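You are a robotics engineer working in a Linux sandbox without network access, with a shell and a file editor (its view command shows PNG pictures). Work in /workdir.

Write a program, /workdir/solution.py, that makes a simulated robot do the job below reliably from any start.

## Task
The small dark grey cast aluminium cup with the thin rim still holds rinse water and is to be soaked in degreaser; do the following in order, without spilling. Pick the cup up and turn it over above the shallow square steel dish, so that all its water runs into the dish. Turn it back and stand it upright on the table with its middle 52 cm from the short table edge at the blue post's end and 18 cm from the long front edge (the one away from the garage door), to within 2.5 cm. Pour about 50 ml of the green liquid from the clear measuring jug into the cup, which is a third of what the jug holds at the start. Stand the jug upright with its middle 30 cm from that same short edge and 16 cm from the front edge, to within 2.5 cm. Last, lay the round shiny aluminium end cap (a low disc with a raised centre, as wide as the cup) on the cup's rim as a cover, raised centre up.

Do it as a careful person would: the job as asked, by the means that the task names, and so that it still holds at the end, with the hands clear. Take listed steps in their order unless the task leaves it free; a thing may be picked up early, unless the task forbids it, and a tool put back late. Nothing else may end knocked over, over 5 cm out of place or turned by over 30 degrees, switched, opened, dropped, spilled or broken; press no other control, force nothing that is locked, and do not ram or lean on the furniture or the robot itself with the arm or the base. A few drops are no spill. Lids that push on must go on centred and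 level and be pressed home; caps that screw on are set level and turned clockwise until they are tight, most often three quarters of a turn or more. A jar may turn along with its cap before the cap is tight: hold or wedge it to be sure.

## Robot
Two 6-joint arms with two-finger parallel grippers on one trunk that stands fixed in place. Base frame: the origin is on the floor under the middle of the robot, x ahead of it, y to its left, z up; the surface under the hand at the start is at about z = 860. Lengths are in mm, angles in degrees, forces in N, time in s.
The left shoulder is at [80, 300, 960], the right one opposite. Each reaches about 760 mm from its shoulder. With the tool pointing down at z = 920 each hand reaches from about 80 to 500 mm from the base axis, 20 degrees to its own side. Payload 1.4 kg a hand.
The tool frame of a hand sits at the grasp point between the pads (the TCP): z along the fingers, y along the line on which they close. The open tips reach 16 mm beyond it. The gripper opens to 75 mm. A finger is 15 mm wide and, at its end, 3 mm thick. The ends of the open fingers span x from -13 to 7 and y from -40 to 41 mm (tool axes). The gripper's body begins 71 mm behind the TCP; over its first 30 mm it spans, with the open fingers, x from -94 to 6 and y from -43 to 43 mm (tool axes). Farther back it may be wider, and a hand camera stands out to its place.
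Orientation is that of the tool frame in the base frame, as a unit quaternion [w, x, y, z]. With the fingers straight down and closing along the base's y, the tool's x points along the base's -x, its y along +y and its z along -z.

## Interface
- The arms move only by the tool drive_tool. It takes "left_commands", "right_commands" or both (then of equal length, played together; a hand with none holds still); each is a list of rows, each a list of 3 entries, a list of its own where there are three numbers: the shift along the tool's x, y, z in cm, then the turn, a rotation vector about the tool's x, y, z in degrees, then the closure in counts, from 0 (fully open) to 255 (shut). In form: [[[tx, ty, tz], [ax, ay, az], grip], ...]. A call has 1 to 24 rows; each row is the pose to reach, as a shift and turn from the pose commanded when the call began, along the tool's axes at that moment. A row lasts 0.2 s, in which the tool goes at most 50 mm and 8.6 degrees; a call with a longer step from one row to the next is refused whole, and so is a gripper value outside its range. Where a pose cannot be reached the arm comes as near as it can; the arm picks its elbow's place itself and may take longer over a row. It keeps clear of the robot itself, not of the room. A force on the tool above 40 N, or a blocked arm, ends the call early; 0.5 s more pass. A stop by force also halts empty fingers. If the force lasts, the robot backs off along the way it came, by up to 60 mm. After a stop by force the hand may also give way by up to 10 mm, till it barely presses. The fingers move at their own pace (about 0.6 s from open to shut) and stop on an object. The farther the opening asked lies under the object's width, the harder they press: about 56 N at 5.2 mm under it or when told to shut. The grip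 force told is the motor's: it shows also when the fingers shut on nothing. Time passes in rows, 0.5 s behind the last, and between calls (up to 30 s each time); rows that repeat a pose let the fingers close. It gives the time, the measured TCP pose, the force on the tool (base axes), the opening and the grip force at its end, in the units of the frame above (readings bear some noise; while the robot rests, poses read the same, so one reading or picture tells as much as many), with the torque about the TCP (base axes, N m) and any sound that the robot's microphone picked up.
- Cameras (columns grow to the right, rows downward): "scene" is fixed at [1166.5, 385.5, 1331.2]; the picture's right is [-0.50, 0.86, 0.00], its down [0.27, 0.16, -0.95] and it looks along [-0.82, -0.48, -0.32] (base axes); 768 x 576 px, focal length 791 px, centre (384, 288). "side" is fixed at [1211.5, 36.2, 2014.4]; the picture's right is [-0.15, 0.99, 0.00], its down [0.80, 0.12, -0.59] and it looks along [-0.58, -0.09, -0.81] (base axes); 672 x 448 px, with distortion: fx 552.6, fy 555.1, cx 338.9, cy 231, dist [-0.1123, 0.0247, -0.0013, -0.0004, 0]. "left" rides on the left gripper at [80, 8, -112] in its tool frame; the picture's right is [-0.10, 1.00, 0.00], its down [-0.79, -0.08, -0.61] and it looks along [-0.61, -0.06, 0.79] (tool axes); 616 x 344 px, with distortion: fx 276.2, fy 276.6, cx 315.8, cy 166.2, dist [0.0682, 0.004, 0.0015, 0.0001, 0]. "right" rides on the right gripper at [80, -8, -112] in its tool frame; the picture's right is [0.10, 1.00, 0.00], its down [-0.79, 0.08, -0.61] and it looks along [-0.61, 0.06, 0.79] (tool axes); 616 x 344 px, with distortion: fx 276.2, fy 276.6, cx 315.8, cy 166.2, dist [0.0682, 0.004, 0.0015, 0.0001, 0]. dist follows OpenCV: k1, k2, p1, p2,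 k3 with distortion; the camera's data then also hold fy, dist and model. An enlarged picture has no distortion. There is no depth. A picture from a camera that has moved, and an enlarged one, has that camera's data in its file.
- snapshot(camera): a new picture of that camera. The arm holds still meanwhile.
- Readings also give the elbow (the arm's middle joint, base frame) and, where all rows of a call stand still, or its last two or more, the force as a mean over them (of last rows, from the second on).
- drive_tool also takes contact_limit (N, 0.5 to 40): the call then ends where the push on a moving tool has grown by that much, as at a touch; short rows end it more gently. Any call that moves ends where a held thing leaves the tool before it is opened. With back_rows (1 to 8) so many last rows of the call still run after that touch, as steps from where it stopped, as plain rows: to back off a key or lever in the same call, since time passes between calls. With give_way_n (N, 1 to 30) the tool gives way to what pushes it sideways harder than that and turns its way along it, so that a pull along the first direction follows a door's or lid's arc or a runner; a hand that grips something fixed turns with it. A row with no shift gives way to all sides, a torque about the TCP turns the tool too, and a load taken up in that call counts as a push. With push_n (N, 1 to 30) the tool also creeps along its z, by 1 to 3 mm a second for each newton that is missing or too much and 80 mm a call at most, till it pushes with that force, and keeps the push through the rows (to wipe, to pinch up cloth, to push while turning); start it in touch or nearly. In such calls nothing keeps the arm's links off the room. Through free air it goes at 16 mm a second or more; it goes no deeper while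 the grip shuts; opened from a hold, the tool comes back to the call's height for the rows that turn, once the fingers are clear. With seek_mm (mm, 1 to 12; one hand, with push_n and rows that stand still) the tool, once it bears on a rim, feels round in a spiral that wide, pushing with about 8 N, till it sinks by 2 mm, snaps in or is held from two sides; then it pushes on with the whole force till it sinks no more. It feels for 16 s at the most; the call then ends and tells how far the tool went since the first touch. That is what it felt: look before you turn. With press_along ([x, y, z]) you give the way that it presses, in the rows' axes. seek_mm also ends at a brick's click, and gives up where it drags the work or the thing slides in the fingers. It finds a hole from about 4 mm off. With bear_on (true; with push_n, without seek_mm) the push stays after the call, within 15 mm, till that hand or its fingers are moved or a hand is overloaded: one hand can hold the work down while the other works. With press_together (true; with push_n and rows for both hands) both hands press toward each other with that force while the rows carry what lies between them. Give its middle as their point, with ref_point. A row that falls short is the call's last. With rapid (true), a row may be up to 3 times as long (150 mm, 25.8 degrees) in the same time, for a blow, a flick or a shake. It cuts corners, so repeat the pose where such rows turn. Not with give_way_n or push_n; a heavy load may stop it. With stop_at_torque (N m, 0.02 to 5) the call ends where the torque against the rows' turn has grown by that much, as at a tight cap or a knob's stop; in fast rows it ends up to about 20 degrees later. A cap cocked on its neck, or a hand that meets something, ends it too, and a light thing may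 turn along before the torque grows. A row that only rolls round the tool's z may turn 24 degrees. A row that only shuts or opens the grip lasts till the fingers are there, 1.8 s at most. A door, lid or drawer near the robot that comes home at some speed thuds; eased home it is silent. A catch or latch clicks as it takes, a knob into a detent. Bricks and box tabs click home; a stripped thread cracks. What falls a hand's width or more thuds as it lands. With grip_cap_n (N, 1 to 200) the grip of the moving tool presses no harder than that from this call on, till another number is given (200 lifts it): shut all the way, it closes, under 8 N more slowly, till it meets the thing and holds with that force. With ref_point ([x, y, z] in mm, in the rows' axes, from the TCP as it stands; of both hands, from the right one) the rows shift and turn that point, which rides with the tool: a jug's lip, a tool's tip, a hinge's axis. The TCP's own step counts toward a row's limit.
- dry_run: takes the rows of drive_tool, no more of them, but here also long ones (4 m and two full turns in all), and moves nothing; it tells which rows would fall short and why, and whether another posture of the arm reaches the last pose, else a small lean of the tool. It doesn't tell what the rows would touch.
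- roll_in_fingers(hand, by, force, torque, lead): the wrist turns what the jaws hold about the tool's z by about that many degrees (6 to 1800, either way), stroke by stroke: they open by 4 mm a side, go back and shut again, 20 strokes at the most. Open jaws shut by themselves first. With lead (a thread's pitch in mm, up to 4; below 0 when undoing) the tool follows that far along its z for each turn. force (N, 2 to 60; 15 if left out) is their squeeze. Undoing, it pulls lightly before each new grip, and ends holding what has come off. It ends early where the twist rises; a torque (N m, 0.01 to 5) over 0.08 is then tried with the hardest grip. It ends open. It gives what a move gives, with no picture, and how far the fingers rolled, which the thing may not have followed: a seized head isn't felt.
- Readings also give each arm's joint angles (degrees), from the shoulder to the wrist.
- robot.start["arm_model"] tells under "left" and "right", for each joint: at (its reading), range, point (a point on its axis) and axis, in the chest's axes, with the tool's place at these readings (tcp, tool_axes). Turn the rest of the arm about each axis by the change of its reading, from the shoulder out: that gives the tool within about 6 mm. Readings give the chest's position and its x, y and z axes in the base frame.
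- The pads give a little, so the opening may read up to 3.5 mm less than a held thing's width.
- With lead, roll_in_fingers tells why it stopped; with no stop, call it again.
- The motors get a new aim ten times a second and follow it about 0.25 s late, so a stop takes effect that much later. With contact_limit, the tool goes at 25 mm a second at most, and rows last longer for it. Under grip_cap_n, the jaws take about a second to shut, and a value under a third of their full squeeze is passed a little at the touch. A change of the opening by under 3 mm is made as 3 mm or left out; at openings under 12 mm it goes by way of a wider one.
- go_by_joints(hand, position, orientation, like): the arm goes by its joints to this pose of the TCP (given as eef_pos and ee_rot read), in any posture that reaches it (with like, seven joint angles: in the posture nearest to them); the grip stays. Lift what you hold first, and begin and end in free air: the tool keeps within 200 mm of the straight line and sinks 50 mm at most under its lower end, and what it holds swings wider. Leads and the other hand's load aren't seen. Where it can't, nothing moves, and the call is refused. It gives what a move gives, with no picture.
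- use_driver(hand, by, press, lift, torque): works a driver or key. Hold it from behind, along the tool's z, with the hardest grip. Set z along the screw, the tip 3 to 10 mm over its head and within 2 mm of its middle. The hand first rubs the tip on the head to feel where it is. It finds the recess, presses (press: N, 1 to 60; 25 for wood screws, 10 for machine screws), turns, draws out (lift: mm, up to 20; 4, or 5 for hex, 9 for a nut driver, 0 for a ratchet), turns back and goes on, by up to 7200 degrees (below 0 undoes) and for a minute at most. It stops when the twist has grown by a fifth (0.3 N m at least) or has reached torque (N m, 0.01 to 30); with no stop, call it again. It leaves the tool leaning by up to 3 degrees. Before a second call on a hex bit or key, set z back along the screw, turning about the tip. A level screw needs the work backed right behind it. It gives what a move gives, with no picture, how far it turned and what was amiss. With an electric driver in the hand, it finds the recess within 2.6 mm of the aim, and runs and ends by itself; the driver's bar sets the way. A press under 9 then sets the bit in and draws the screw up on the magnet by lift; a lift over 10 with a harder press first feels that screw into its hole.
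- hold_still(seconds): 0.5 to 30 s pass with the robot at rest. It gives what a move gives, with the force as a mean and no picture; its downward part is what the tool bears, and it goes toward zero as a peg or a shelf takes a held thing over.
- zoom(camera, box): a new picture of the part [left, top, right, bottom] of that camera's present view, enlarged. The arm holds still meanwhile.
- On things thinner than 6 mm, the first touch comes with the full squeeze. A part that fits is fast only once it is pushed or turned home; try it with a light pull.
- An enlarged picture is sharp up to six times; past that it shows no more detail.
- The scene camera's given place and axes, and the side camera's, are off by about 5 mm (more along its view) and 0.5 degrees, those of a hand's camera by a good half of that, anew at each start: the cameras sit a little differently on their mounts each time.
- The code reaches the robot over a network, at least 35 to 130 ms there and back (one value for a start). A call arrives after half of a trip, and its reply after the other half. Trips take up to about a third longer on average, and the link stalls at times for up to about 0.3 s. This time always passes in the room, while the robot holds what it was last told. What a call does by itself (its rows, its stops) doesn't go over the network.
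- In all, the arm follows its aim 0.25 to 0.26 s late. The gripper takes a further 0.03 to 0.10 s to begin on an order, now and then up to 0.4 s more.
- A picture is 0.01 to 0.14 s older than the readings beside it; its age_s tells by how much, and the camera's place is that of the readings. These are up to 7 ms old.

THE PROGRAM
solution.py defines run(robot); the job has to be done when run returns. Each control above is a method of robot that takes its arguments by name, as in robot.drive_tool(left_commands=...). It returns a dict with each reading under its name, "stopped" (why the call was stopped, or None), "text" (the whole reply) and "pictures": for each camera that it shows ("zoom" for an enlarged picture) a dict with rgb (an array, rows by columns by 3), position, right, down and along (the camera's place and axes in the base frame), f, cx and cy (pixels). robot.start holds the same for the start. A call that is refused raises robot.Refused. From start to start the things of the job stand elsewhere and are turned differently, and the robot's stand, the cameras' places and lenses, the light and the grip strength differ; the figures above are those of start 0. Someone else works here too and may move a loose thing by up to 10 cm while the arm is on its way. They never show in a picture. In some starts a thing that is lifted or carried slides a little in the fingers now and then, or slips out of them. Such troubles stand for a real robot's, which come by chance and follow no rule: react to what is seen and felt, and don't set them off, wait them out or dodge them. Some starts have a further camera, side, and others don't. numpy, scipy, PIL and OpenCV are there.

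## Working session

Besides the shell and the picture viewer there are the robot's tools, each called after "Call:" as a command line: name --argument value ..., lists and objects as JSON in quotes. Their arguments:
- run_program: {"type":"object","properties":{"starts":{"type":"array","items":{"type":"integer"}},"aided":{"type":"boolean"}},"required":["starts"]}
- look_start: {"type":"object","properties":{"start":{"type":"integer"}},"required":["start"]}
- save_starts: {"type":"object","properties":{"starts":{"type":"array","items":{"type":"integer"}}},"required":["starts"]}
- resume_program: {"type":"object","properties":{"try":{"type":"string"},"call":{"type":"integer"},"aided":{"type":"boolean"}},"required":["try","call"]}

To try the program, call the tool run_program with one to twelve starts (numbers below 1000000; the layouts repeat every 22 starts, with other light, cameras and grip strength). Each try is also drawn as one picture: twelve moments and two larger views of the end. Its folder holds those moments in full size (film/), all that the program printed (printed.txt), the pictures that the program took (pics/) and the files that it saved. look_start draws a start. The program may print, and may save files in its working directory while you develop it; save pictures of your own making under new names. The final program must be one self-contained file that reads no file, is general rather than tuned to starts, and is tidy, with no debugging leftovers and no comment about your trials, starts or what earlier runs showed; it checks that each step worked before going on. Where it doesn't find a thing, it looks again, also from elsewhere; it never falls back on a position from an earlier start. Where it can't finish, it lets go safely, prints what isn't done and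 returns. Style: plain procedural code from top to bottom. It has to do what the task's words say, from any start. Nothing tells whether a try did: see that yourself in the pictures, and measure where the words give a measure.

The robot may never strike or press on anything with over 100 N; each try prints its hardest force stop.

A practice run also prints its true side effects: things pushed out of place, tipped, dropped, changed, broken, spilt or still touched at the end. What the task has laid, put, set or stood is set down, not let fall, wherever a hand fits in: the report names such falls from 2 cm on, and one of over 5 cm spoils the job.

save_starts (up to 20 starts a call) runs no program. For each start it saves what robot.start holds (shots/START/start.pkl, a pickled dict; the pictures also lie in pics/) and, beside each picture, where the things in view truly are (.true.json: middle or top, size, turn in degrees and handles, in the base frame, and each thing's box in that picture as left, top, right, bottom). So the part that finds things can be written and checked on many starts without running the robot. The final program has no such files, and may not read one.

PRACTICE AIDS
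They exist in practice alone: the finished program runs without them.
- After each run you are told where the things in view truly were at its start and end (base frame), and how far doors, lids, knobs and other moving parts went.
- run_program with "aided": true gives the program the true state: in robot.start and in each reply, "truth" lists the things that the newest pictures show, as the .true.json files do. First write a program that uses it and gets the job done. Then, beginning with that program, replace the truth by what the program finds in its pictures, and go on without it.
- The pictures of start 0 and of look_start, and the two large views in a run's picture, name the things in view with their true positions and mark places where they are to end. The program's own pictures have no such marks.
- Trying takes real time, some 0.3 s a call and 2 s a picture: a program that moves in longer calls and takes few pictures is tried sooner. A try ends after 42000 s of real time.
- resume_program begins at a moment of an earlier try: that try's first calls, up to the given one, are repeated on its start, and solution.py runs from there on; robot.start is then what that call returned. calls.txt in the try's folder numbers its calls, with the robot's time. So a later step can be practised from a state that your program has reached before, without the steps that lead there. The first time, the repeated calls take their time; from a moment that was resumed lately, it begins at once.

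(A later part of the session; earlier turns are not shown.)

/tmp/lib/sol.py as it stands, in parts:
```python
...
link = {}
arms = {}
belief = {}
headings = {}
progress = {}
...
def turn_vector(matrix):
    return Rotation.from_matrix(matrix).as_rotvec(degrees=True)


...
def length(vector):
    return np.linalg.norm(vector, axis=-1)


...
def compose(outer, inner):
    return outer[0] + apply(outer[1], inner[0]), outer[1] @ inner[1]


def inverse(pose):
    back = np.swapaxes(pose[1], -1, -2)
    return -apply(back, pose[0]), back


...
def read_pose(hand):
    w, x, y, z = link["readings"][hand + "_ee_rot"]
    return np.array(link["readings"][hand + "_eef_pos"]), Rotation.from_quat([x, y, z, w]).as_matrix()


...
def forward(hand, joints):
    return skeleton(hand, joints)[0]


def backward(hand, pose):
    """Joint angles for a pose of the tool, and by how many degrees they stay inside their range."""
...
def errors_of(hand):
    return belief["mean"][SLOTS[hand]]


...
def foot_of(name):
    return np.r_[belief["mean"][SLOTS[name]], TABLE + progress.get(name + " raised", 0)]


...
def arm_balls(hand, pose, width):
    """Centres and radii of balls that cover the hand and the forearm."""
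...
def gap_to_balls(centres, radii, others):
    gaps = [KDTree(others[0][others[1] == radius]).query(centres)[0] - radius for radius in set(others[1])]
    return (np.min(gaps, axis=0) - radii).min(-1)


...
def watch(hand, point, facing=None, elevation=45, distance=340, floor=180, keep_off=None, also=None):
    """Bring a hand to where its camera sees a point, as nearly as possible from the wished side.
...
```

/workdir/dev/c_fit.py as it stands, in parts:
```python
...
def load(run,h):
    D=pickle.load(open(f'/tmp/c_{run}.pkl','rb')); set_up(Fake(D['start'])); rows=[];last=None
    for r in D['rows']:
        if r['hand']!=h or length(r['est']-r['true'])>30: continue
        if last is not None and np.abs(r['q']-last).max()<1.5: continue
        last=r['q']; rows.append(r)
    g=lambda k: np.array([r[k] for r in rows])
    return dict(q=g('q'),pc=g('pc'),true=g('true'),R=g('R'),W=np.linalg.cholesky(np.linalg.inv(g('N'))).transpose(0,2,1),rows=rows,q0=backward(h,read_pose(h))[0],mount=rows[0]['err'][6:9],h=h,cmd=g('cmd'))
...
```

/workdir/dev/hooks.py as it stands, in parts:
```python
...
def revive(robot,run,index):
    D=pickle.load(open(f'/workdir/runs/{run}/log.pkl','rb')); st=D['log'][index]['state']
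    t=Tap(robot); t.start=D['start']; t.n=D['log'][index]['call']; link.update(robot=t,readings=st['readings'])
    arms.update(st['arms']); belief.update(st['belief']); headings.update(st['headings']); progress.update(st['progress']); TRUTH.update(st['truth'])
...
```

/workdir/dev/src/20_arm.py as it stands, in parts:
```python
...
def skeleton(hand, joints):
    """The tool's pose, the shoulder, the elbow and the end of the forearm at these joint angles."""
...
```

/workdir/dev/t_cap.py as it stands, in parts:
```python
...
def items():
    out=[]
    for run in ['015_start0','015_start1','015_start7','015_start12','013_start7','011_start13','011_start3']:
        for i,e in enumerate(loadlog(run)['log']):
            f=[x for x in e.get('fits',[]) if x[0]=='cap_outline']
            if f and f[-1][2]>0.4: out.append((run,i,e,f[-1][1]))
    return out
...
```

```bash
cd /workdir && grep -n "" runs/030_start39/dev.txt | cut -c1-240 | sed -n 60,200p
```

```text
60:[121 206.4]  fit 51 jug at [566.1, 134.7, 860.8] moved [-0.3, 0.8, 0.8] [0.0, 0.0, 0.5] q 0.50 seen 0.67
61:[130 226.7]  fit 52 jug at [585.1, 135.2, 869.2] moved [18.8, 1.6, -8.3] [-0.2, -3.1, -4.8] q 0.40 seen 0.50
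62:[131 226.7]  fit 53 jug at [580.8, 125.5, 873.3] moved [14.4, -8.1, -12.2] [-6.1, -0.4, -8.5] q 0.37 seen 0.49
63:[131 226.7]  fit 53 jug at [583.1, 133.3, 869.4] moved [-2.0, -1.8, 0.2] [-0.7, 1.6, -1.0] q 0.44 seen 0.50
64:[131 226.7] picked left err [0.5, 0.1, -0.0] F [5.7, -4.3, -2.1] open 9.70 jug at [583.1, 133.3, 869.4] tilt 2.02 true 3 cerr [-2.1, 1.2, 2.2]
65:[135 247.0] carried left err [-0.8, 3.2, 1.8] F [-0.1, 0.2, -0.2] open 9.70 jug at [518.6, -94.4, 883.4] tilt 0.85 true 1 cerr [1.2, 3.4, 3.0]
66:[142 261.3]  fit 55 cup at [622.9, -49.7, 862.7] moved [2.8, -2.2, 2.7] [0.0, 0.0, 0.0] q 0.64 seen 1.00
67:[143 262.7] tip 0 left err [0.1, -0.5, -0.4] F [1.2, -0.8, -0.1] open 9.70 jug at [521.7, -101.7, 881.4] tilt 0.25 true 1 cerr [0.5, 3.6, 3.9]
68:[144 262.7]  fit 56 jug at [519.8, -101.1, 877.4] moved [-1.8, 0.6, 4.1] [-0.3, 0.7, 4.3] q 0.56 seen 0.67
69:[145 262.7]  fit 57 jug at [519.7, -100.8, 877.1] moved [-2.0, 0.9, -4.3] [-0.3, 0.9, 0.3] q 0.55 seen 0.65
70:[145 262.7]  fit 57 jug at [519.6, -101.1, 877.2] moved [-0.3, 0.0, -0.2] [0.1, 0.4, 0.4] q 0.59 seen 0.67
71:[145 262.7] TROUBLE in dose the jug does not sit well in the fingers
72:[145 262.7] RECOVER
73:[146 266.9] tip 0 left err [-0.2, 0.2, -2.9] F [-0.8, 2.0, -4.3] open 9.70 jug at [520.8, -100.4, 878.7] tilt 0.27 true 0 cerr [-1.1, 3.7, 0.2]
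74:[153 280.7]  fit 59 cup at [619.3, -53.9, 860.2] moved [-1.7, -6.3, 0.2] [0.0, 0.0, 0.0] q 0.69 seen 1.00
75:[156 284.7]  fit 61 cap at [618.6, -164.2, 861.0] moved [-3.0, 3.1, 1.0] [0.0, 0.0, 0.0] q 0.61 seen 1.00
76:[159 288.6]  fit 63 dish at [497.5, -339.4, 861.0] moved [0.5, -2.8, 1.0] [0.0, 0.0, -0.3] q 0.71 seen 1.00
77:[162 297.2] carried left err [3.3, -5.4, 9.0] F [-5.4, 4.8, -4.3] open 9.30 jug at [573.4, 126.4, 894.9] tilt 2.08 true 2 cerr [-11.9, 1.0, 6.7]
78:[165 308.5]  fit 64 jug at [583.7, 127.2, 892.1] moved [10.4, 0.9, 5.0] [0.2, 0.6, -7.9] q 0.47 seen 0.56
79:[166 308.5]  fit 65 jug at [583.6, 126.0, 892.3] moved [8.6, -1.6, -7.2] [-1.8, 1.1, -5.5] q 0.48 seen 0.56
80:[166 308.5]  fit 65 jug at [583.6, 127.7, 891.4] moved [-0.1, 0.5, -0.7] [0.2, 0.3, -0.1] q 0.50 seen 0.55
81:[171 317.7]  fit 66 jug at [569.5, 140.1, 869.5] moved [3.0, 7.0, 6.4] [1.4, -1.3, 0.4] q 0.48 seen 0.51
82:[172 317.7]  fit 67 jug at [568.7, 134.8, 871.1] moved [10.9, 1.3, -7.3] [-1.4, 0.2, -4.4] q 0.50 seen 0.52
83:[172 317.7]  fit 67 jug at [568.5, 137.1, 869.0] moved [-1.0, -3.0, -0.5] [-0.8, 1.4, 0.3] q 0.50 seen 0.51
84:[174 326.2] let go left err [3.2, -0.9, 5.7] F [1.4, -1.0, 2.0] open 9.30 jug at [570.3, 132.5, 861.4] tilt 1.41 true 0 cerr [-1.2, -1.2, 0.9]
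85:[183 349.9]  fit 69 jug at [569.8, 131.5, 860.4] moved [-0.5, -1.1, 0.4] [0.0, 0.0, 8.4] q 0.53 seen 0.74
86:[187 356.8]  fit 71 dish at [497.1, -337.1, 861.7] moved [-0.2, 0.1, 1.7] [0.0, 0.0, -0.5] q 0.71 seen 1.00
87:[190 361.9]  fit 73 cup at [622.2, -47.6, 861.7] moved [1.4, 1.3, 1.7] [0.0, 0.0, 0.0] q 0.76 seen 0.91
88:[193 366.2]  fit 75 cap at [622.6, -167.0, 860.3] moved [0.7, -1.6, 0.3] [0.0, 0.0, 0.0] q 0.64 seen 1.00
89:[196 370.6]  fit 77 dish at [498.3, -337.0, 860.9] moved [0.4, -0.3, 0.9] [-0.0, -0.0, 0.8] q 0.71 seen 1.00
90:[199 376.5]  fit 79 cup at [618.8, -45.9, 862.3] moved [-3.1, 1.6, 2.3] [0.0, 0.0, 0.0] q 0.77 seen 1.00
91:[202 381.9]  fit 81 cap at [622.6, -166.1, 859.8] moved [0.5, -0.5, -0.2] [0.0, 0.0, 0.0] q 0.68 seen 1.00
92:[205 386.6]  fit 83 jug at [569.8, 131.3, 860.3] moved [-0.7, -0.3, 0.3] [0.0, -0.0, 0.0] q 0.53 seen 0.72
93:[206 389.8] DONE stand cup
94:[206 389.8] corner [2.1, -7.4] jug [ 2.3 -2.4] dish [-2.  -1.8] cup [-0.1  0.6] cap [-0.9 -0.6]
95:[207 392.6] PICK jug
96:[214 401.3]  fit 85 jug at [569.8, 131.7, 861.0] moved [-0.4, 0.2, 1.0] [0.0, 0.0, -1.7] q 0.53 seen 0.70
97:[219 405.7]  fit 87 jug at [568.6, 130.7, 860.0] moved [-0.9, -0.7, 0.0] [0.0, 0.0, 0.3] q 0.45 seen 0.67
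98:[233 430.1]  fit 88 jug at [577.0, 136.1, 887.4] moved [8.7, 3.4, 8.7] [-1.4, 0.0, 2.5] q 0.53 seen 0.43
99:[234 430.1]  fit 89 jug at [576.8, 135.4, 886.7] moved [8.6, 2.8, 0.0] [-1.3, -0.3, -4.8] q 0.49 seen 0.38
100:[234 430.1]  fit 89 jug at [576.7, 135.5, 886.9] moved [-0.3, -0.6, -0.5] [0.2, -0.2, 0.0] q 0.59 seen 0.42
101:[234 430.1] picked left err [-0.7, 0.8, -0.1] F [0.5, -0.9, -4.9] open 9.70 jug at [576.7, 135.5, 886.9] tilt 0.77 true 1 cerr [1.4, 0.7, 2.5]
102:[238 450.0] carried left err [3.5, 6.0, 5.2] F [-5.0, 3.4, -3.1] open 9.50 jug at [526.8, -91.9, 888.8] tilt 0.94 true 3 cerr [0.7, 5.2, 27.0]
103:[246 466.1]  fit 91 cup at [622.9, -49.2, 861.7] moved [1.0, -1.9, 1.7] [0.0, 0.0, 0.0] q 0.59 seen 1.00
104:[247 467.5] tip 0 left err [2.0, -1.8, 3.9] F [-2.4, 1.4, -0.4] open 9.50 jug at [526.4, -103.5, 886.8] tilt 1.16 true 1 cerr [-1.0, 4.4, 26.2]
105:[252 471.4]  fit 92 jug at [528.1, -101.8, 858.2] moved [2.2, 1.0, -20.0] [2.2, 0.9, -2.4] q 0.41 seen 0.82
106:[253 471.4]  fit 93 jug at [529.2, -104.4, 889.4] moved [3.3, -1.5, 3.1] [4.3, 0.0, -3.4] q 0.31 seen 0.75
107:[253 471.4]  fit 93 jug at [528.7, -102.2, 858.5] moved [0.7, -0.4, 0.2] [-0.3, -0.3, 0.6] q 0.49 seen 0.83
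108:[253 471.4] TROUBLE in dose the jug does not sit well in the fingers
109:[253 471.4] RECOVER
110:[254 476.0] tip 0 left err [-5.6, 3.4, -17.9] F [0.9, -1.3, -3.3] open 9.50 jug at [514.0, -93.5, 862.3] tilt 3.36 true 4 cerr [1.6, 3.4, -1.1]
111:[262 491.5]  fit 95 cup at [619.5, -50.6, 860.7] moved [-2.5, -3.2, 0.7] [0.0, 0.0, 0.0] q 0.72 seen 1.00
112:[265 495.8]  fit 97 cap at [620.4, -166.0, 859.5] moved [-1.4, -0.5, -0.5] [0.0, 0.0, 0.0] q 0.63 seen 1.00
113:[268 499.9]  fit 99 dish at [498.0, -336.6, 860.1] moved [0.2, -0.0, 0.1] [0.0, 0.0, -0.4] q 0.72 seen 1.00
114:[271 509.2] carried left err [2.9, -5.2, 12.9] F [-6.6, 4.3, -4.3] open 9.50 jug at [577.4, 122.5, 897.3] tilt 2.84 true 3 cerr [-3.3, 3.4, -2.7]
115:[274 519.3]  fit 100 jug at [584.6, 122.3, 902.9] moved [6.9, -0.0, 13.6] [0.4, -1.0, -1.4] q 0.50 seen 0.61
116:[275 519.3]  fit 101 jug at [584.1, 123.0, 901.7] moved [6.3, 0.6, 4.4] [1.5, -0.5, -0.9] q 0.55 seen 0.60
117:[275 519.3]  fit 101 jug at [583.6, 120.8, 902.7] moved [-1.0, -1.6, -0.2] [-0.4, 0.8, 0.6] q 0.57 seen 0.61
118:[281 527.4]  fit 102 jug at [567.6, 132.6, 869.2] moved [1.1, -1.0, 9.8] [-0.9, 0.3, -0.2] q 0.47 seen 0.58
119:[282 527.4]  fit 103 jug at [567.4, 133.2, 867.6] moved [7.5, 0.5, 4.2] [0.9, -0.2, -1.9] q 0.56 seen 0.58
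120:[282 527.4]  fit 103 jug at [567.2, 132.4, 867.7] moved [-0.4, -0.2, -1.5] [-0.5, 0.3, 0.0] q 0.59 seen 0.58
121:[284 536.4] let go left err [0.8, 0.9, 3.7] F [-1.6, 1.4, 0.5] open 9.50 jug at [570.6, 132.8, 860.2] tilt 0.63 true 1 cerr [1.9, 1.6, -0.4]
122:[293 558.7]  fit 105 jug at [571.0, 129.0, 860.1] moved [0.4, -3.8, 0.1] [-0.0, 0.0, 1.7] q 0.53 seen 0.73
123:[297 564.9]  fit 107 dish at [498.3, -335.3, 860.4] moved [0.5, 1.2, 0.4] [0.0, 0.0, -0.7] q 0.70 seen 1.00
124:[300 569.7]  fit 109 cup at [621.6, -46.0, 860.7] moved [-0.2, 1.5, 0.7] [0.0, 0.0, 0.0] q 0.77 seen 0.91
125:[303 574.3]  fit 111 cap at [621.7, -167.1, 860.1] moved [0.2, -1.5, 0.1] [0.0, 0.0, 0.0] q 0.63 seen 1.00
126:[306 578.7]  fit 113 dish at [498.8, -337.0, 860.0] moved [1.0, -0.4, 0.0] [0.0, 0.0, 0.6] q 0.71 seen 1.00
127:[309 584.6]  fit 115 cup at [622.5, -46.2, 860.6] moved [0.8, 1.1, 0.6] [0.0, 0.0, 0.0] q 0.77 seen 0.92
128:[312 588.9]  fit 117 cap at [621.6, -166.3, 859.3] moved [0.1, -0.9, -0.7] [0.0, 0.0, 0.0] q 0.64 seen 1.00
129:[315 594.0]  fit 119 jug at [573.1, 127.5, 859.4] moved [2.0, -1.5, -0.6] [-0.0, 0.0, -0.6] q 0.46 seen 0.73
130:[316 597.3] DONE stand cup
131:[316 597.3] corner [1.9, -7.2] jug [ 3.  -1.6] dish [-2.1 -1.4] cup [-0.2  1.2] cap [-1.5 -0.5]
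132:[317 600.1] PICK jug
133:[322 607.1]  fit 121 jug at [568.8, 127.3, 860.7] moved [-2.8, -1.0, 0.7] [0.0, -0.0, -0.6] q 0.54 seen 0.70
134:[326 610.6]  fit 123 jug at [569.6, 128.7, 860.2] moved [-0.6, 0.7, 0.2] [0.0, 0.0, 0.1] q 0.44 seen 0.67
135:[335 629.9]  fit 124 jug at [577.4, 132.9, 885.2] moved [7.6, 5.9, 7.3] [0.3, 0.1, 1.9] q 0.53 seen 0.39
136:[336 629.9]  fit 125 jug at [576.9, 132.3, 884.4] moved [7.1, 5.4, -1.5] [-0.5, 0.7, -5.2] q 0.47 seen 0.37
137:[336 629.9]  fit 125 jug at [577.8, 133.5, 883.7] moved [0.5, 0.6, -1.5] [-0.7, 0.1, -0.4] q 0.58 seen 0.39
138:[336 629.9] picked left err [-0.2, -0.8, 0.1] F [2.4, -2.4, -4.2] open 9.70 jug at [577.8, 133.5, 883.7] tilt 0.45 true 1 cerr [0.5, 3.3, 0.3]
139:[340 648.7] carried left err [-2.0, 6.7, -3.0] F [-4.5, 3.2, -4.2] open 9.70 jug at [519.2, -89.1, 879.3] tilt 1.55 true 3 cerr [6.9, 0.6, 1.7]
140:[346 661.1]  fit 127 cup at [622.0, -48.2, 861.4] moved [0.3, -1.5, 1.4] [0.0, 0.0, 0.0] q 0.64 seen 1.00
141:[347 662.4] tip 0 left err [-0.1, 0.4, -0.9] F [-3.3, 2.1, -2.2] open 9.70 jug at [522.6, -99.7, 880.5] tilt 0.41 true 2 cerr [6.9, 1.1, 1.1]
142:[348 662.4]  fit 128 jug at [515.5, -95.1, 875.0] moved [-7.2, 4.6, 2.4] [0.7, 1.1, -0.3] q 0.44 seen 0.71
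143:[349 662.4]  fit 129 jug at [515.2, -95.6, 876.1] moved [-7.4, 4.0, -4.5] [0.3, 1.5, 3.5] q 0.46 seen 0.73
144:[349 662.4]  fit 129 jug at [515.4, -95.5, 875.9] moved [-0.1, -0.4, 0.9] [-0.3, 0.2, -0.1] q 0.50 seen 0.71
145:[352 672.1] tip 35 left err [2.5, 0.6, 0.4] F [-6.7, 4.0, -4.5] open 9.70 jug at [486.4, -121.4, 913.1] tilt 34.26 true 35 cerr [3.0, 5.9, 0.4]
146:[357 676.0]  fit 130 jug at [484.2, -124.8, 909.8] moved [2.0, -2.5, 6.5] [-3.3, -1.0, -2.3] q 0.33 seen 0.77
147:[358 676.0]  fit 131 jug at [484.0, -125.2, 910.6] moved [-6.9, 0.5, -2.3] [0.3, 2.7, 2.6] q 0.36 seen 0.79
148:[358 676.0]  fit 131 jug at [484.6, -124.4, 910.0] moved [0.5, 0.4, 0.3] [0.1, -0.1, -0.3] q 0.41 seen 0.78
149:[360 685.0] tip 50 left err [0.6, 0.4, -2.0] F [-5.4, 3.5, -3.8] open 9.70 jug at [476.3, -125.5, 917.1] tilt 49.49 true 49 cerr [4.1, 4.1, -2.4]
150:[362 685.9]  fit 132 jug at [475.6, -120.6, 913.5] moved [1.8, 5.3, 3.9] [2.2, 0.3, 0.6] q 0.32 seen 0.81
151:[363 685.9]  fit 133 jug at [474.6, -126.0, 918.5] moved [-6.4, 0.5, 0.4] [-0.6, 1.4, 0.2] q 0.40 seen 0.77
152:[363 685.9]  fit 133 jug at [476.1, -121.5, 913.3] moved [0.6, -0.9, -0.1] [-0.5, 0.2, 0.7] q 0.41 seen 0.81
153:[364 692.1] tip 58.0 left err [2.1, 0.2, 2.5] F [-3.7, 1.7, -2.8] open 9.50 jug at [475.8, -128.5, 923.0] tilt 57.08 true 57 cerr [3.7, 5.4, -1.0]
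154:[366 693.1]  fit 134 jug at [473.0, -123.9, 916.0] moved [1.9, 4.5, 2.9] [1.9, 0.8, 0.6] q 0.35 seen 0.77
155:[367 693.1]  fit 135 jug at [472.0, -127.2, 919.1] moved [-5.4, 1.6, -0.7] [0.3, 1.6, 0.4] q 0.43 seen 0.75
156:[367 693.1]  fit 135 jug at [473.0, -125.2, 916.7] moved [0.1, -1.3, 0.7] [-1.1, 0.3, 0.3] q 0.44 seen 0.78
157:[368 698.0] tip 58.0 left err [1.6, -1.1, -0.3] F [6.7, -3.6, -1.0] open 9.50 jug at [472.7, -129.8, 920.5] tilt 58.17 true 58 cerr [4.9, 5.8, -2.6]
158:[373 701.9]  fit 136 jug at [470.9, -123.9, 915.9] moved [1.3, 3.3, 3.0] [1.7, 0.4, 1.0] q 0.35 seen 0.77
159:[374 701.9]  fit 137 jug at [468.7, -128.9, 922.0] moved [-6.2, 0.0, 0.4] [1.4, 2.3, 1.2] q 0.45 seen 0.75
160:[374 701.9]  fit 137 jug at [470.8, -124.2, 915.3] moved [-0.1, -0.3, -0.6] [-0.7, 0.2, 0.1] q 0.44 seen 0.78
161:[375 707.2] tip 61.0 left err [-1.0, 1.2, 10.4] F [0.1, 0.4, -0.1] open 9.50 jug at [472.3, -128.1, 931.7] tilt 60.12 true 60 cerr [3.5, 4.1, -2.2]
162:[375 707.2] brink left err [-1.0, 1.2, 10.4] F [0.1, 0.4, -0.1] open 9.50 jug at [472.3, -128.1, 931.7] tilt 60.12 true 60 cerr [3.5, 4.1, -2.2]
163:[376 712.2] brisk 75.15 left err [4.2, 1.4, -5.7] F [0.9, 1.0, -2.9] open 9.50 jug at [474.5, -127.7, 915.2] tilt 56.87 true 57 cerr [1.7, 1.3, -1.6]
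164:[382 722.4] tip 0 left err [-2.8, 0.2, 2.8] F [1.1, 0.6, -1.2] open 9.50 jug at [519.5, -100.1, 883.6] tilt 0.74 true 1 cerr [2.2, 1.0, 1.3]
165:[387 725.3]  fit 140 cup at [622.7, -47.9, 861.6] moved [0.9, -1.1, 1.6] [0.0, 0.0, 0.0] q 0.54 seen 1.00
166:[387 725.3] MEASURED 48.03
167:[387 725.3] DONE dose
168:[387 725.3] corner [1.7, -7.4] jug [ 47.9 230.6] dish [-2.1 -1.4] cup [-1.2  1.2] cap [-1.7 -0.4]
169:[389 733.7] carried left err [1.9, -3.9, 4.5] F [-8.8, 4.0, -2.9] open 9.50 jug at [607.3, 174.4, 890.7] tilt 1.63 true 2 cerr [-2.4, 2.9, -0.6]
170:[391 737.8]  fit 141 jug at [613.2, 176.3, 892.9] moved [5.9, 1.7, 10.2] [1.0, -0.7, -4.2] q 0.49 seen 0.45
171:[392 737.8]  fit 142 jug at [613.5, 173.9, 893.2] moved [3.7, -4.2, -2.1] [-1.8, -1.0, -1.4] q 0.55 seen 0.46
172:[392 737.8]  fit 142 jug at [614.0, 175.6, 892.9] moved [0.8, -0.7, -0.0] [0.7, -1.0, 0.3] q 0.56 seen 0.46
173:[398 745.8]  fit 143 jug at [603.7, 186.6, 868.8] moved [3.0, 5.5, 6.8] [2.8, -1.6, 2.2] q 0.46 seen 0.41
174:[399 745.8]  fit 144 jug at [601.3, 182.8, 868.8] moved [4.6, -2.1, -3.6] [-1.1, -0.5, -2.4] q 0.56 seen 0.39
175:[399 745.8]  fit 144 jug at [603.3, 188.7, 867.3] moved [-0.4, 2.1, -1.5] [-0.3, 1.1, -1.0] q 0.51 seen 0.39
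176:[401 752.8] let go left err [0.3, 1.3, 2.9] F [0.3, 0.0, 2.2] open 9.50 jug at [601.7, 181.1, 859.2] tilt 0.26 true 1 cerr [1.8, 2.1, -1.3]
177:[409 770.8]  fit 146 jug at [602.3, 177.7, 860.4] moved [0.6, -3.4, 0.4] [0.0, -0.0, 1.4] q 0.55 seen 0.75
178:[410 774.1] DONE stand jug
179:[410 774.1] corner [1.7, -7.4] jug [ 1.9 -2.2] dish [-2.1 -1.4] cup [-1.2  1.2] cap [-1.6 -0.4]
180:[413 778.3]  fit 148 jug at [601.8, 176.5, 859.8] moved [-0.8, -1.1, -0.2] [-0.0, 0.0, -0.1] q 0.54 seen 0.76
181:[417 784.6]  fit 150 dish at [497.8, -335.5, 860.1] moved [-0.0, 0.9, 0.1] [0.0, 0.0, -0.4] q 0.71 seen 1.00
182:[420 790.2]  fit 152 cup at [621.7, -45.6, 860.5] moved [-0.2, 1.2, 0.5] [0.0, 0.0, 0.0] q 0.79 seen 1.00
183:[423 794.8]  fit 154 cap at [623.2, -165.9, 858.7] moved [1.8, -0.4, -1.3] [0.0, 0.0, 0.0] q 0.64 seen 1.00
184:[423 794.8] DONE stand cup
185:[423 794.8] corner [1.6, -7.4] jug [ 1.5 -2.6] dish [-2.2 -1.4] cup [-1.1  1.2] cap [-1.5 -0.6]
186:[423 794.8] DONE stand jug
187:[423 794.8] corner [1.6, -7.4] jug [ 1.5 -2.6] dish [-2.2 -1.4] cup [-1.1  1.2] cap [-1.5 -0.6]
188:[423 794.8] PICK cap
189:[427 798.4]  fit 156 cap at [624.2, -165.7, 859.2] moved [2.7, -0.1, -0.8] [0.0, 0.0, 0.0] q 0.62 seen 1.00
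190:[431 801.5]  fit 158 cap at [623.7, -162.6, 857.9] moved [2.1, 3.0, -2.1] [0.0, 0.0, 0.0] q 0.65 seen 1.00
191:[434 803.6]  fit 160 cap at [623.5, -163.0, 858.1] moved [1.8, 2.4, -1.9] [0.0, 0.0, 0.0] q 0.57 seen 1.00
192:[438 809.2]  fit 161 cap at [624.4, -166.3, 859.3] moved [2.7, -1.0, -0.6] [-0.2, -2.3, -0.0] q 0.62 seen 0.69
193:[439 809.2]  fit 162 cap at [624.8, -166.0, 859.1] moved [3.1, -0.7, -0.8] [0.7, -1.8, -0.0] q 0.73 seen 0.69
194:[439 809.2]  fit 162 cap at [625.1, -166.1, 859.2] moved [0.7, 0.2, -0.1] [-0.0, -0.3, -0.0] q 0.72 seen 0.70
195:[442 813.7]  fit 163 cap at [623.0, -165.2, 877.4] moved [-0.4, 1.0, 0.5] [0.4, 0.2, 0.0] q 0.51 seen 0.69
196:[443 813.7]  fit 164 cap at [623.0, -166.4, 877.4] moved [-0.4, -0.2, 0.5] [-0.3, 0.4, -0.0] q 0.73 seen 0.69
197:[443 813.7]  fit 164 cap at [623.0, -166.4, 877.4] moved [-0.1, -1.2, 0.0] [-0.6, 0.2, -0.0] q 0.72 seen 0.69
198:[443 813.7] picked right err [-0.5, -0.1, -1.5] F [3.7, 0.1, -1.9] open 43.90 cap at [623.0, -166.4, 877.4] tilt 0.57 true 0 cerr [-1.1, 0.6, -1.1]
199:[444 813.7] stopped stopped in row 10 (right hand): the held thing left the tool; the commanded pose is now the measured one
200:[444 818.1] TROUBLE in travel the right arm stopped: stopped in row 10 (right hand): the held thing left the tool; the commanded pose is now the measured one
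```

```bash
cd /workdir && ls runs/030_start9; sed -n 56,66p runs/030_start9/calls.txt | cut -c1-600; cat dev/hooks.py | head -150; cat dev/x7.py; cat dev/build.sh
```

```text
calls.txt
dev.txt
film
film.png
log.pkl
pics
printed.txt
solution.py
56 88.8 s drive_tool
57 93.6 s drive_tool
58 98.8 s drive_tool
59 102.2 s drive_tool
60 109.7 s drive_tool
61 109.8 s snapshot
62 110.0 s zoom
63 117.2 s drive_tool
64 123.8 s drive_tool
65 128.0 s drive_tool
66 128.1 s snapshot


# ======== development hooks
import pickle, copy
LOG=[]; TRUTH={}
NAMES=dict(cup='cast filter bowl',dish='square weighing dish',jug='measuring jug',cap='round bearing end cap',tab='table front strip')
class Tap:
    def __init__(s,robot): s.robot=robot; s.start=robot.start; s.Refused=robot.Refused; s.n=0; s.see(robot.start)
    def see(s,r):
        for t in r.get('truth') or []: TRUTH[t['name']]=t
    def __getattr__(s,k):
        def call(**kw):
            r=getattr(s.robot,k)(**kw); s.n+=1; s.see(r)
            if r.get('heard'): say('heard',r['heard'])
            if r.get('stopped'): say('stopped',r['stopped'])
            return r
        return call
OUT=open('dev.txt','w')
def say(*a):
    f=lambda v: str(np.round(v,1).tolist()) if isinstance(v,np.ndarray) else f'{v:.2f}' if isinstance(v,(float,np.floating)) else str(v)
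    print(f"[{link['robot'].n} {link['readings'].get('time_s')}]",*map(f,a),file=OUT,flush=True)
def tpose(n):
    t=TRUTH[NAMES[n]]; p=np.array(t['centre'],float); p[2]-=HEIGHT[n]/2; yaw=t['yaw']+(180 if n=='jug' else 0)
    if n=='jug': p+=15*level(float(yaw))
    return p,about(Z,yaw)
def snap_state(): return copy.deepcopy(dict(arms=arms,belief=belief,headings=headings,progress=progress,truth=TRUTH,readings={k:v for k,v in link['readings'].items() if k not in('pictures','text','truth','arm_model')}))
_shoot=shoot
def shoot(hand,box=None):
    k=_shoot(hand,box); import sys
    LOG.append(dict(shot={a:b for a,b in k.items() if a!='fields'},box=box,state=snap_state(),call=link['robot'].n,tag='/'.join(sys._getframe(i).f_code.co_name for i in (3,2,1))))
    k['index']=len(LOG)-1
    return k
_fit=fit
def fit(shot,shape,pose,doubt,*a,**kw):
    r=_fit(shot,shape,pose,doubt,*a,**kw)
    if 'index' in shot: LOG[shot['index']].setdefault('fits',[]).append((shape.__name__,compose(inverse(eye_pose(shot)),r[0]),r[1],r[2]))
    say(' fit',shot.get('index'),shape.__name__[:-8],'at',r[0][0],'moved',r[0][0]-pose[0],turn_vector(r[0][1]@pose[1].T),'q',r[1],'seen',r[2])
    return r
def extra(cam,centre,radius,tag):
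    pics=link['robot'].start['pictures']
    if cam not in pics: return
    c=pics[cam]; P,R=camera_pose(c); v=(centre-P)@R; uv=pixels(c,v); s=radius*c['f']/v[2]; size=c['rgb'].shape[1::-1]
    lo,hi=np.clip(uv-s,0,size),np.clip(uv+s,0,size)
    if (hi-lo).min()<12: return
    p=link['robot'].zoom(camera=cam,box=[int(x) for x in (*lo,*hi)])['pictures']['zoom']
    LOG.append(dict(shot=p,box=1,state=snap_state(),call=link['robot'].n,tag=tag+cam))
def status(hand,tag=''):
    r=link['readings']; a=aimed_pose(hand); t=true_pose(hand)
    say(tag,hand,'tcp',t[0],'err',t[0]-a[0],turn_vector(t[1]@a[1].T),'slack',arms[hand]['slack'],'F',r[hand+'_contact_force'],'T',r[hand+'_ft_torque'],'open',opening(hand),r[hand+'_finger_force'])
    if arms[hand]['load']:
        n,seat=arms[hand]['load']; p=compose(t,seat); say('     ',n,'est',p[0],'tilt',tilt_of(p[1]),'truth',{k:v for k,v in TRUTH.get(NAMES[n],{}).items() if k not in('name','size')},'est centre',p[0]+p[1]@[-15*(n=='jug'),0,HEIGHT[n]/2])
def dump():
    log=[dict(e,shot=dict(e['shot'],rgb=cv2.imencode('.jpg',e['shot']['rgb'][...,::-1],[cv2.IMWRITE_JPEG_QUALITY,96])[1].tobytes())) for e in LOG]
    pickle.dump(dict(log=log,start=link['robot'].start,truth=TRUTH),open('log.pkl','wb'))
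def revive(robot,run,index):
    D=pickle.load(open(f'/workdir/runs/{run}/log.pkl','rb')); st=D['log'][index]['state']
    t=Tap(robot); t.start=D['start']; t.n=D['log'][index]['call']; link.update(robot=t,readings=st['readings'])
    arms.update(st['arms']); belief.update(st['belief']); headings.update(st['headings']); progress.update(st['progress']); TRUTH.update(st['truth'])
def tr(n):
    t=TRUTH[NAMES[n]]; say('   true',n,*[t.get(k) for k in('centre','yaw','tilt','handles')])
def tsurvey(hands=HANDS):
    for h in HANDS: rise(h)
    for n in SOLIDS:
        if NAMES[n] not in TRUTH: link['robot'].snapshot(camera='right')
        p,R=tpose(n); forget(n,p); headings[n]=azimuth_of(R[:,0])
    t=TRUTH[NAMES['tab']]['top']; forget('corner',np.array([t[0]-135,t[1]+790]))
    for h in hands:
        shots=[]
        for v in [(0,320,250,30),(32,350,250,30),(0,220,200,14)]:
            travel(h,polar_pose(h,*v)); shots.append(shoot(h))
        square_up_roughly(shots); learn_mount(shots)
        for k in shots: square_up(k)
        say(h,errors_of(h))
def inhand(h,n,tag):
    link['robot'].snapshot(camera=h)
    t=TRUTH[NAMES[n]]; p,R=true_pose(h); est=compose((p,R),arms[h]['load'][1]) if arms[h]['load'] else None
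    say(tag,'open',opening(h),'tilt',t.get('tilt'),'est',tilt_of(est[1]) if est else '', 'centre in tool',R.T@(np.array(t['centre'])-p),'handle',R.T@(np.array(t['handles'][0])-p) if 'handles' in t else '','z',t['centre'][2],'yaw',t['yaw'])

def report():
    if NAMES['tab'] in TRUTH: say('corner',foot_of('corner')[:2]-(np.array(TRUTH[NAMES['tab']]['top'][:2])+[-135,790]),*[f"{n} {(foot_of(n)-tpose(n)[0])[:2].round(1)}" for n in headings])
def st(h,tag):
    r=link['readings']; a=aimed_pose(h); t=true_pose(h); o=[]
    if arms[h]['load']:
        n,seat=arms[h]['load']; p=compose(t,seat); o=[n,'at',p[0],'tilt',tilt_of(p[1])]
        if NAMES[n] in TRUTH: T=TRUTH[NAMES[n]]; o+=['true',T.get('tilt'),'cerr',p[0]+p[1]@[-15*(n=='jug'),0,HEIGHT[n]/2]-T['centre']]
    say(tag,h,'err',t[0]-a[0],'F',np.array(r[h+'_contact_force']),'open',opening(h),*o)
def wrap(name,after=None,before=None):
    f=globals()[name]
    def g(*a,**k):
        if before: before(*a)
        try: r=f(*a,**k)
        except Trouble as e: say('TROUBLE in',name,e); raise
        if after: after(r,*a)
        return r
    g.__name__=name; globals()[name]=g
wrap('tip',lambda r,h,w,t,p: st(h,f'tip {t}'))
wrap('tip_briskly',lambda r,h,w,t: (st(h,f'brisk {max(t):.2f}'),extra('scene',foot_of('cup' if h=='left' else 'dish')+40*Z,130,'poured')),lambda h,w,t: st(h,'brink'))
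wrap('measure_liquid',lambda r,h: say('MEASURED',r))
wrap('cap_offset',lambda r,c: say('OFFSET',r,'true',np.array(TRUTH[NAMES['cap']]['centre'])-TRUTH[NAMES['cup']]['centre'] if TRUTH else ''))
wrap('travel',lambda r,h,*a: arms[h]['load'] and st(h,'carried'))
wrap('pick_up',lambda r,h,n,d: st(h,'picked'),lambda h,n,d: say('PICK',n))
wrap('let_go',None,lambda h: st(h,'let go'))
wrap('search',None,lambda h,n,*a: say('SEARCH',n))
wrap('recover',None,lambda: say('RECOVER'))
for n in ('survey','empty_cup','stand','dose','cover_cup'): wrap(n,lambda r,*a,n=n: (say('DONE',n,*a),report()))
_run=run
def run(robot):
    try:
        _run(Tap(robot))
        if len(headings)==4: extra('scene',foot_of('jug')+30*Z,80,'jug'); extra('scene',foot_of('cup')+30*Z,80,'cup'); extra('side',foot_of('cup')+30*Z,350,'end')
    finally: dump()
#!/bin/sh
# usage: build.sh [dev tail files...]  -> /workdir/solution.py ; /tmp/lib/sol.py (importable)
cd /workdir/dev; mkdir -p /tmp/lib
cat src/*.py > /tmp/lib/sol.py
cat src/*.py "$@" > /workdir/solution.py
python -m py_compile /workdir/solution.py && echo built $(wc -l < /workdir/solution.py) lines
```

```bash
cd /workdir && cat runs/030_start9/printed.txt; cat > /tmp/q1.py <<'E'
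import sys,pickle; sys.path.insert(0,'/tmp/lib')
import sol; from sol import *
np.set_printoptions(precision=1,suppress=True,linewidth=200)
D=pickle.load(open('/workdir/runs/030_start9/log.pkl','rb'))
class Rb: start=D['start']
st=D['log'][25]['state']
link.update(robot=Rb,readings=st['readings']); arms.update(st['arms']); belief.update(st['belief']); headings.update(st['headings']); progress.update(st['progress'])
print(arms['left']['range'], errors_of('left'))
st2=D['log'][26]['state']
# right arm where it was
for k,v in st2['readings'].items():
    if k.startswith('right'): link['readings'][k]=v
arms['right']=st2['arms']['right']
def play(hand,j):
    P=forward(hand,j)
    for q,p,s in zip(j,P[0],backward(hand,P)[1]): print(q,p,round(s,1), 'gap',gap_to_balls(*arm_balls(hand,forward(hand,q),75),arm_balls('right',read_pose('right'),60)))
    print()
sol.play=play
print(read_pose('left')[0], link['readings']['left_joint angles'])
watch('left',foot_of('dish'))
E
python /tmp/q1.py
```

```text
Trouble: the left arm stopped: left hand out of reach, approached as far as the arm can.
Done. The cup holds about 49 ml.
[[-148.  173.]
 [ -88.  118.]
 [   2.  175.]
 [ -88.   88.]
 [ -88.   88.]
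 [-118.  118.]] [ 0.3  0.2  0.2  1.6  0.5  3.  -0.5  2.8  1.1  8.3 -4.4  0.7]
[ 273.   358.7 1072.4] [-16.5, -14.4, 0.0, 95.1, 80.9, 89.0, 1.1]
[ 16.1 -14.5  95.3  80.9  -0.9  -0.8] [ 272.3  358.1 1072.1] 7.1 gap 526.0781529096078
[ 14.7 -13.2  94.1  80.3  -0.2   0. ] [ 280.7  357.4 1073.5] 7.7 gap 526.854215634341
[ 12.5 -12.1  92.7  79.8   0.6   1.5] [ 289.8  354.1 1076.1] 8.2 gap 526.5448839913018
[  9.6 -10.5  90.9  79.3   1.7   3.6] [ 301.2  348.4 1079.4] 8.7 gap 520.6712565284738
[ 6.  -8.6 88.6 78.7  3.   6.1] [ 315.   340.1 1083.4] 9.3 gap 504.52149165047183
[ 1.9 -6.5 86.1 78.   4.4  9. ] [ 330.5  328.8 1087.9] 10.0 gap 483.98470633871966
[-2.5 -4.2 83.3 77.3  6.  12. ] [ 346.9  314.2 1092.7] 10.7 gap 460.8090320678783
[-7.  -1.8 80.5 76.6  7.6 15.2] [ 362.8  296.7 1097.5] 11.4 gap 435.8842709541729
[-11.5   0.5  77.7  75.9   9.3  18.3] [ 377.5  276.9 1102.3] 12.1 gap 410.3575754448608
[-15.7   2.8  75.   75.2  10.8  21.2] [ 389.9  256.1 1106.7] 12.8 gap 385.5671330347533
[-19.4   4.7  72.7  74.6  12.1  23.8] [ 399.6  235.9 1110.5] 13.4 gap 362.9284134188235
[-22.5   6.4  70.7  74.1  13.2  26. ] [ 406.7  217.9 1113.7] 13.9 gap 343.7844275927056
[-24.9   7.6  69.3  73.7  14.1  27.6] [ 411.2  203.7 1116. ] 14.3 gap 329.2709520819144
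[-26.3   8.4  68.4  73.5  14.6  28.7] [ 413.7  194.7 1117.5] 14.5 gap 320.23290855632337
[-26.8   8.6  68.   73.4  14.8  29. ] [ 414.5  191.6 1118. ] 14.6 gap 317.1675249916868

[-27.3   8.9  67.7  73.3  15.   29.3] [ 415.3  188.4 1118.4] 14.7 gap 314.0955569991489
[-28.8   9.6  66.8  73.1  15.5  30.4] [ 417.4  179.  1119.9] 14.9 gap 304.99390385471827
[-31.2  10.9  65.3  72.7  16.3  32. ] [ 420.1  163.3 1122.2] 15.3 gap 290.2247797366028
[-34.3  12.6  63.3  72.2  17.5  34.3] [ 422.6  141.6 1125.2] 15.8 gap 270.47904167823236
[-38.2  14.6  60.9  71.6  18.9  37. ] [ 423.5  114.1 1128.8] 16.4 gap 246.87595197880137
[-42.7  17.   58.1  70.9  20.5  40.1] [ 421.7   81.9 1132.7] 17.1 gap 221.1180977201456
[-47.5  19.5  55.1  70.1  22.2  43.4] [ 416.    46.3 1136.8] 17.9 gap 191.47271590377247
[-52.5  22.1  51.9  69.3  24.   46.9] [ 406.     9.  1140.9] 18.7 gap 162.87806728760089
[-57.4  24.7  48.9  68.5  25.8  50.3] [ 391.8  -27.7 1144.7] 19.5 gap 138.65424738741902
[-61.9  27.1  46.   67.8  27.4  53.5] [ 374.9  -60.9 1147.9] 20.2 gap 109.89378767632988
[-65.9  29.2  43.5  67.1  28.9  56.3] [ 357.4  -88.8 1150.5] 19.8 gap 87.93732385131915
[-69.1  30.8  41.5  66.6  30.   58.5] [ 341.1 -110.8 1152.6] 17.8 gap 66.51129853288364
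[-71.4  32.1  40.1  66.2  30.8  60.1] [ 328.1 -126.5 1154. ] 16.3 gap 53.275582439933444
[-72.9  32.8  39.2  66.   31.4  61.1] [ 319.6 -135.8 1154.8] 15.4 gap 47.17816125281705
[-73.4  33.1  38.9  65.9  31.5  61.5] [ 316.6 -139.  1155.1] 15.1 gap 45.53695603448553
```

```bash
cd /workdir/dev && cat > x20.py <<'E'

def run(robot):
    revive(robot,'030_start9',25)
    D=pickle.load(open('/workdir/runs/030_start9/log.pkl','rb'))
    arms['right']=D['log'][26]['state']['arms']['right']
    link['readings']=robot.start
    global play
    _play=play
    def play(hand,j):
        poses=forward(hand,j); shifts,swings=compose(inverse(arms[hand]['commanded']),poses)
        rows=[[(s/10).tolist(),w.tolist(),arms[hand]['grip']] for s,w in zip(shifts,turn_vector(swings))]
        print(robot.dry_run(**{hand+'_commands':rows})['text'][:900])
        try: _play(hand,j)
        finally: print(link['readings']['text'][:1500])
    try: watch('left',foot_of('dish'))
    except Trouble as e: print(e)
    robot.snapshot(camera='scene')
E
./build.sh hooks.py x20.py
```

```text
built 1756 lines
```

Call:
resume_program --try "030_start9" --call 57 --aided true

```text
start 9: the program ran to its end; ended at 103 s after 5 calls; force stops 0; side effects: filter bowl is still touched; picture: runs/031_start9/film.png
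truly, at the start (base frame, mm): cast filter bowl middle [549.0, -31.0, 888.0], turned -72.0 degrees; square weighing dish middle [567.0, -396.0, 866.0], turned -175.0 degrees; table front strip top [525.0, -320.0, 860.0], turned -90.0 degrees; measuring jug middle [593.0, 151.0, 932.0], turned -90.0 degrees; round bearing end cap middle [640.0, -150.0, 868.0], turned -90.0 degrees; steel spur gear middle [725.0, -455.0, 874.0], turned -90.0 degrees; set-screw shaft collar middle [700.0, -530.0, 867.0], turned -90.0 degrees; dark v-belt sheave middle [804.0, 252.0, 872.0], turned -90.0 degrees; split coupling cover middle [810.0, 376.0, 892.0], turned -90.0 degrees
truly, at the end (base frame, mm): cast filter bowl middle [575.0, -363.0, 922.0], turned -167.0 degrees; square weighing dish middle [567.0, -396.0, 866.0], turned -175.0 degrees; table front strip top [525.0, -320.0, 860.0], turned -90.0 degrees; measuring jug middle [593.0, 151.0, 932.0], turned -90.0 degrees; round bearing end cap middle [640.0, -150.0, 868.0], turned -90.0 degrees; steel spur gear middle [725.0, -455.0, 874.0], turned -90.0 degrees; set-screw shaft collar middle [700.0, -530.0, 867.0], turned -90.0 degrees; scrubbing brush middle [815.0, -465.0, 877.0], turned -8.0 degrees; push-type grease gun middle [822.0, -555.0, 879.0], turned 2.0 degrees; tin with rust-guard oil middle [715.0, -645.0, 882.0], turned -90.0 degrees; grease gun nozzle middle [929.0, -552.0, 879.0], slid to -0.0 (shut 0.0, open 14.0); nylon drain block middle [965.0, -465.0, 890.0], turned -90.0 degrees; stainless tank lid middle [950.0, -182.0, 891.0], turned -90.0 degrees
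truly, parts that move: bearing inner ring turns from 0 (shut) to 360 (open) degrees: 0 at the start, 0 to 0 on the way, 0 at the end; grease gun nozzle slides from 0 (shut) to 14 (open) mm: -0 at the start, -0 to -0 on the way, -0 at the end
every row is in reach
time_s: 99.3
left_eef_pos: [412.6, 193.5, 1118.0]
left_ee_rot: [0.252, 0.416, 0.864, 0.125]
left_contact_force: [-3.9, 2.5, -3.6]
left_ft_torque: [-0.05, 0.01, -0.01]
left_opening: 75.1
left_finger_force: 0.1
left_joint angles: [26.4, 8.3, 0.0, 68.2, 73.7, 104.3, -28.8]
left_elbow: [112.1, 274.0, 1221.1]
right_eef_pos: [586.4, -366.6, 961.1]
right_ee_rot: [0.46, 0.52, 0.696, -0.182]
right_contact_force: [0.1, 0.5, -0.2]
right_ft_torque: [0.04, 0.01, 0.05]
right_opening: 61.2
right_finger_force: 50.5
right_joint angles: [3.9, 32.0, 0.0, 81.6, 28.3, 139.5, 59.3]
right_elbow: [220.0, -288.9, 1184.1]
left joints allow a turn about the tool's z of: [90.0, -150.0]
chest position: [0.2, 0.0, 960.0]
chest axes: [[1.0, 0.0, 0.0], [0.0, 1.0, 0.0], [0.0, 0.0, 1.0]]
left hand would fall short: row 14, 15 (row 14: the arm would meet the other arm; short by 16.0 mm and 2.0 degrees; no clear posture reaches the last pose from here; it does with the tool turned by [-11.0, -5.0, -8.0] degrees about the base axes)
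time_s: 102.8
left_eef_pos: [328.9, -121.6, 1157.9]
left_ee_rot: [0.367, 0.78, 0.462, 0.208]
left_contact_force: [-1.2, 3.5, -0.8]
left_ft_torque: [-0.02, 0.1, -0.01]
left_opening: 75.1
left_finger_force: 0.1
left_joint angles: [70.9, 31.3, 0.0, 40.1, 66.7, 120.2, -59.6]
left_elbow: [111.0, 151.1, 1185.9]
left hand out of reach, approached as far as the arm can: row 14 (row 14: the arm would meet the other arm; short by 16.0 mm and 2.0 degrees)
right_eef_pos: [586.4, -366.6, 961.1]
right_ee_rot: [0.46, 0.52, 0.696, -0.182]
right_contact_force: [0.7, 0.5, -0.5]
right_ft_torque: [0.06, -0.01, 0.08]
right_opening: 61.2
right_finger_force: 51.2
right_joint angles: [3.9, 32.0, 0.0, 81.6, 28.3, 139.5, 59.3]
right_elbow: [220.0, -288.9, 1184.1]
left joints allow a turn about the tool's z of: [0.0, -20.0]
chest position: [0.2, 0.0, 960.0]
chest axes: [[1.0, 0.0, 0.0], [0.0, 1.0, 0.0], [0.0, 0.0, 1.0]]
the left arm stopped: left hand out of reach, approached as far as the arm can
```

```bash
cd /workdir && cat >> /tmp/q1.py <<'E'
q=np.array([-70.9,31.3,40.1,66.7,30.2,59.6])
c,r=arm_balls('left',forward('left',q),75); c2,r2=arm_balls('right',read_pose('right'),60)
d=length(c[:,None]-c2)-r[:,None]-r2
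for k in np.argsort(d.ravel())[:8]:
    i,j=np.unravel_index(k,d.shape); print(i,j,c[i],r[i],c2[j],r2[j],d[i,j])
print(len(c), skeleton('right',backward('right',read_pose('right'))[0])[1:])
E
python /tmp/q1.py | tail -10; ls runs/031_start9/pics runs/031_start9/film; grep -l "meet the other\|out of reach" runs/*/dev.txt; cat dev/t_all.py
```

```text
8 30 [ 278.6 -182.3 1234.8] 16.0 [ 281.6 -284.9 1173.1] 43.0 60.79003970470781
8 31 [ 278.6 -182.3 1234.8] 16.0 [ 219.7 -289.1 1184. ] 43.0 73.21188656192359
21 30 [ 252.5 -158.6 1234.2] 25.0 [ 281.6 -284.9 1173.1] 43.0 75.32186785197209
21 31 [ 252.5 -158.6 1234.2] 25.0 [ 219.7 -289.1 1184. ] 43.0 75.68125712858574
20 31 [ 223.  -142.8 1194.4] 25.0 [ 219.7 -289.1 1184. ] 43.0 78.70374566890675
17 31 [ 223.6 -152.9 1160.6] 16.0 [ 219.7 -289.1 1184. ] 43.0 79.2649763486217
8 29 [ 278.6 -182.3 1234.8] 16.0 [ 343.6 -280.7 1162.2] 43.0 79.46136835467138
17 30 [ 223.6 -152.9 1160.6] 16.0 [ 281.6 -284.9 1173.1] 43.0 85.73811232874584
32 (array([  80.2, -298.6,  960. ]), array([ 219.7, -289.1, 1184. ]), array([ 467.6, -272.2, 1140.5]))
runs/031_start9/film:
00_0s.png
01_11s.png
02_17s.png
03_28s.png
04_41s.png
05_57s.png
06_62s.png
07_74s.png
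08_79s.png
09_96s.png
10_103s.png
11_103s.png

runs/031_start9/pics:
078_scene.json
078_scene.png
runs/013_start0/dev.txt
runs/013_start1/dev.txt
runs/013_start12/dev.txt
runs/030_start9/dev.txt
"""whole job offline with a perfect robot and perfect sight"""
from t_plan import *
import t_plan
class R:
    Refused=KeyError
    def hold_still(s,**k): pass
W={}
def fsend(h,poses,**o):
    j,sp=backward(h,poses); W['spare']=min(W.get('spare',99),sp.min()); put(h,(poses[0][-1],poses[1][-1]))
    if arms[h]['load']: W['lean']=max(W.get('lean',0),0 if arms[h]['way'] else tilt_of(compose(poses,arms[h]['load'][1])[1]).max())
    if arms[h]['load'] and not arms[h]['way']: n=arms[h]['load'][0]; W['H'+n]=max(W.get('H'+n,0),(compose(poses,arms[h]['load'][1])[0][:,2]-TABLE).max())
def fgrip(h,w):
    link['readings'][h+'_opening']=w or ((44 if link['readings'][h+'_opening']==54 else 62) if h=='right' else 10)
    if w==0: W['o']+=f" grip(sp{backward(h,read_pose(h))[1]:.0f} p{180-tilt_of(read_pose(h)[1]):.0f} gap{hand_gap(h,true_pose(h),75,tuple(SOLIDS)):.0f})"
def flet(h):
    W['o']+=f" {arms[h]['load'][0]}(lean{tilt_of(held_pose(h)[1]):.0f} sp{backward(h,read_pose(h))[1]:.0f})"; _let(h)
import importlib; _let=sol.let_go
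src=open('/tmp/lib/sol.py').read(); exec(src[src.index('def drive('):src.index('def take_up_slack')],sol.__dict__)
sol.send=fsend; sol.set_grip=fgrip; sol.let_go=flet; sol.sight=lambda *a,**k:True; sol.check_seat=lambda h:True; sol.measure_liquid=lambda h:50; sol.cap_offset=lambda c:(W.update(o=W["o"]+" "+eye("left",c[0])),np.zeros(3))[1]
if __name__=='__main__':
  for i in map(int,sys.argv[1:]):
    layout(i); R.start=link['robot'].start; link['robot']=R(); W.clear(); W['o']=f"{i} corner{foot_of('corner')[:2].astype(int)}"; t0=time.time()
    try: empty_cup(); stand('cup'); dose(); stand('jug'); cover_cup()
    except Trouble as e: W['o']+=f' TROUBLE {e}'
    print(W['o'],f"spare{W['spare']:.0f} lean{W['lean']:.0f} t{time.time()-t0:.0f} H{[int(W.get('H'+n,0)) for n in ('cup','jug','cap')]}",flush=True)
```

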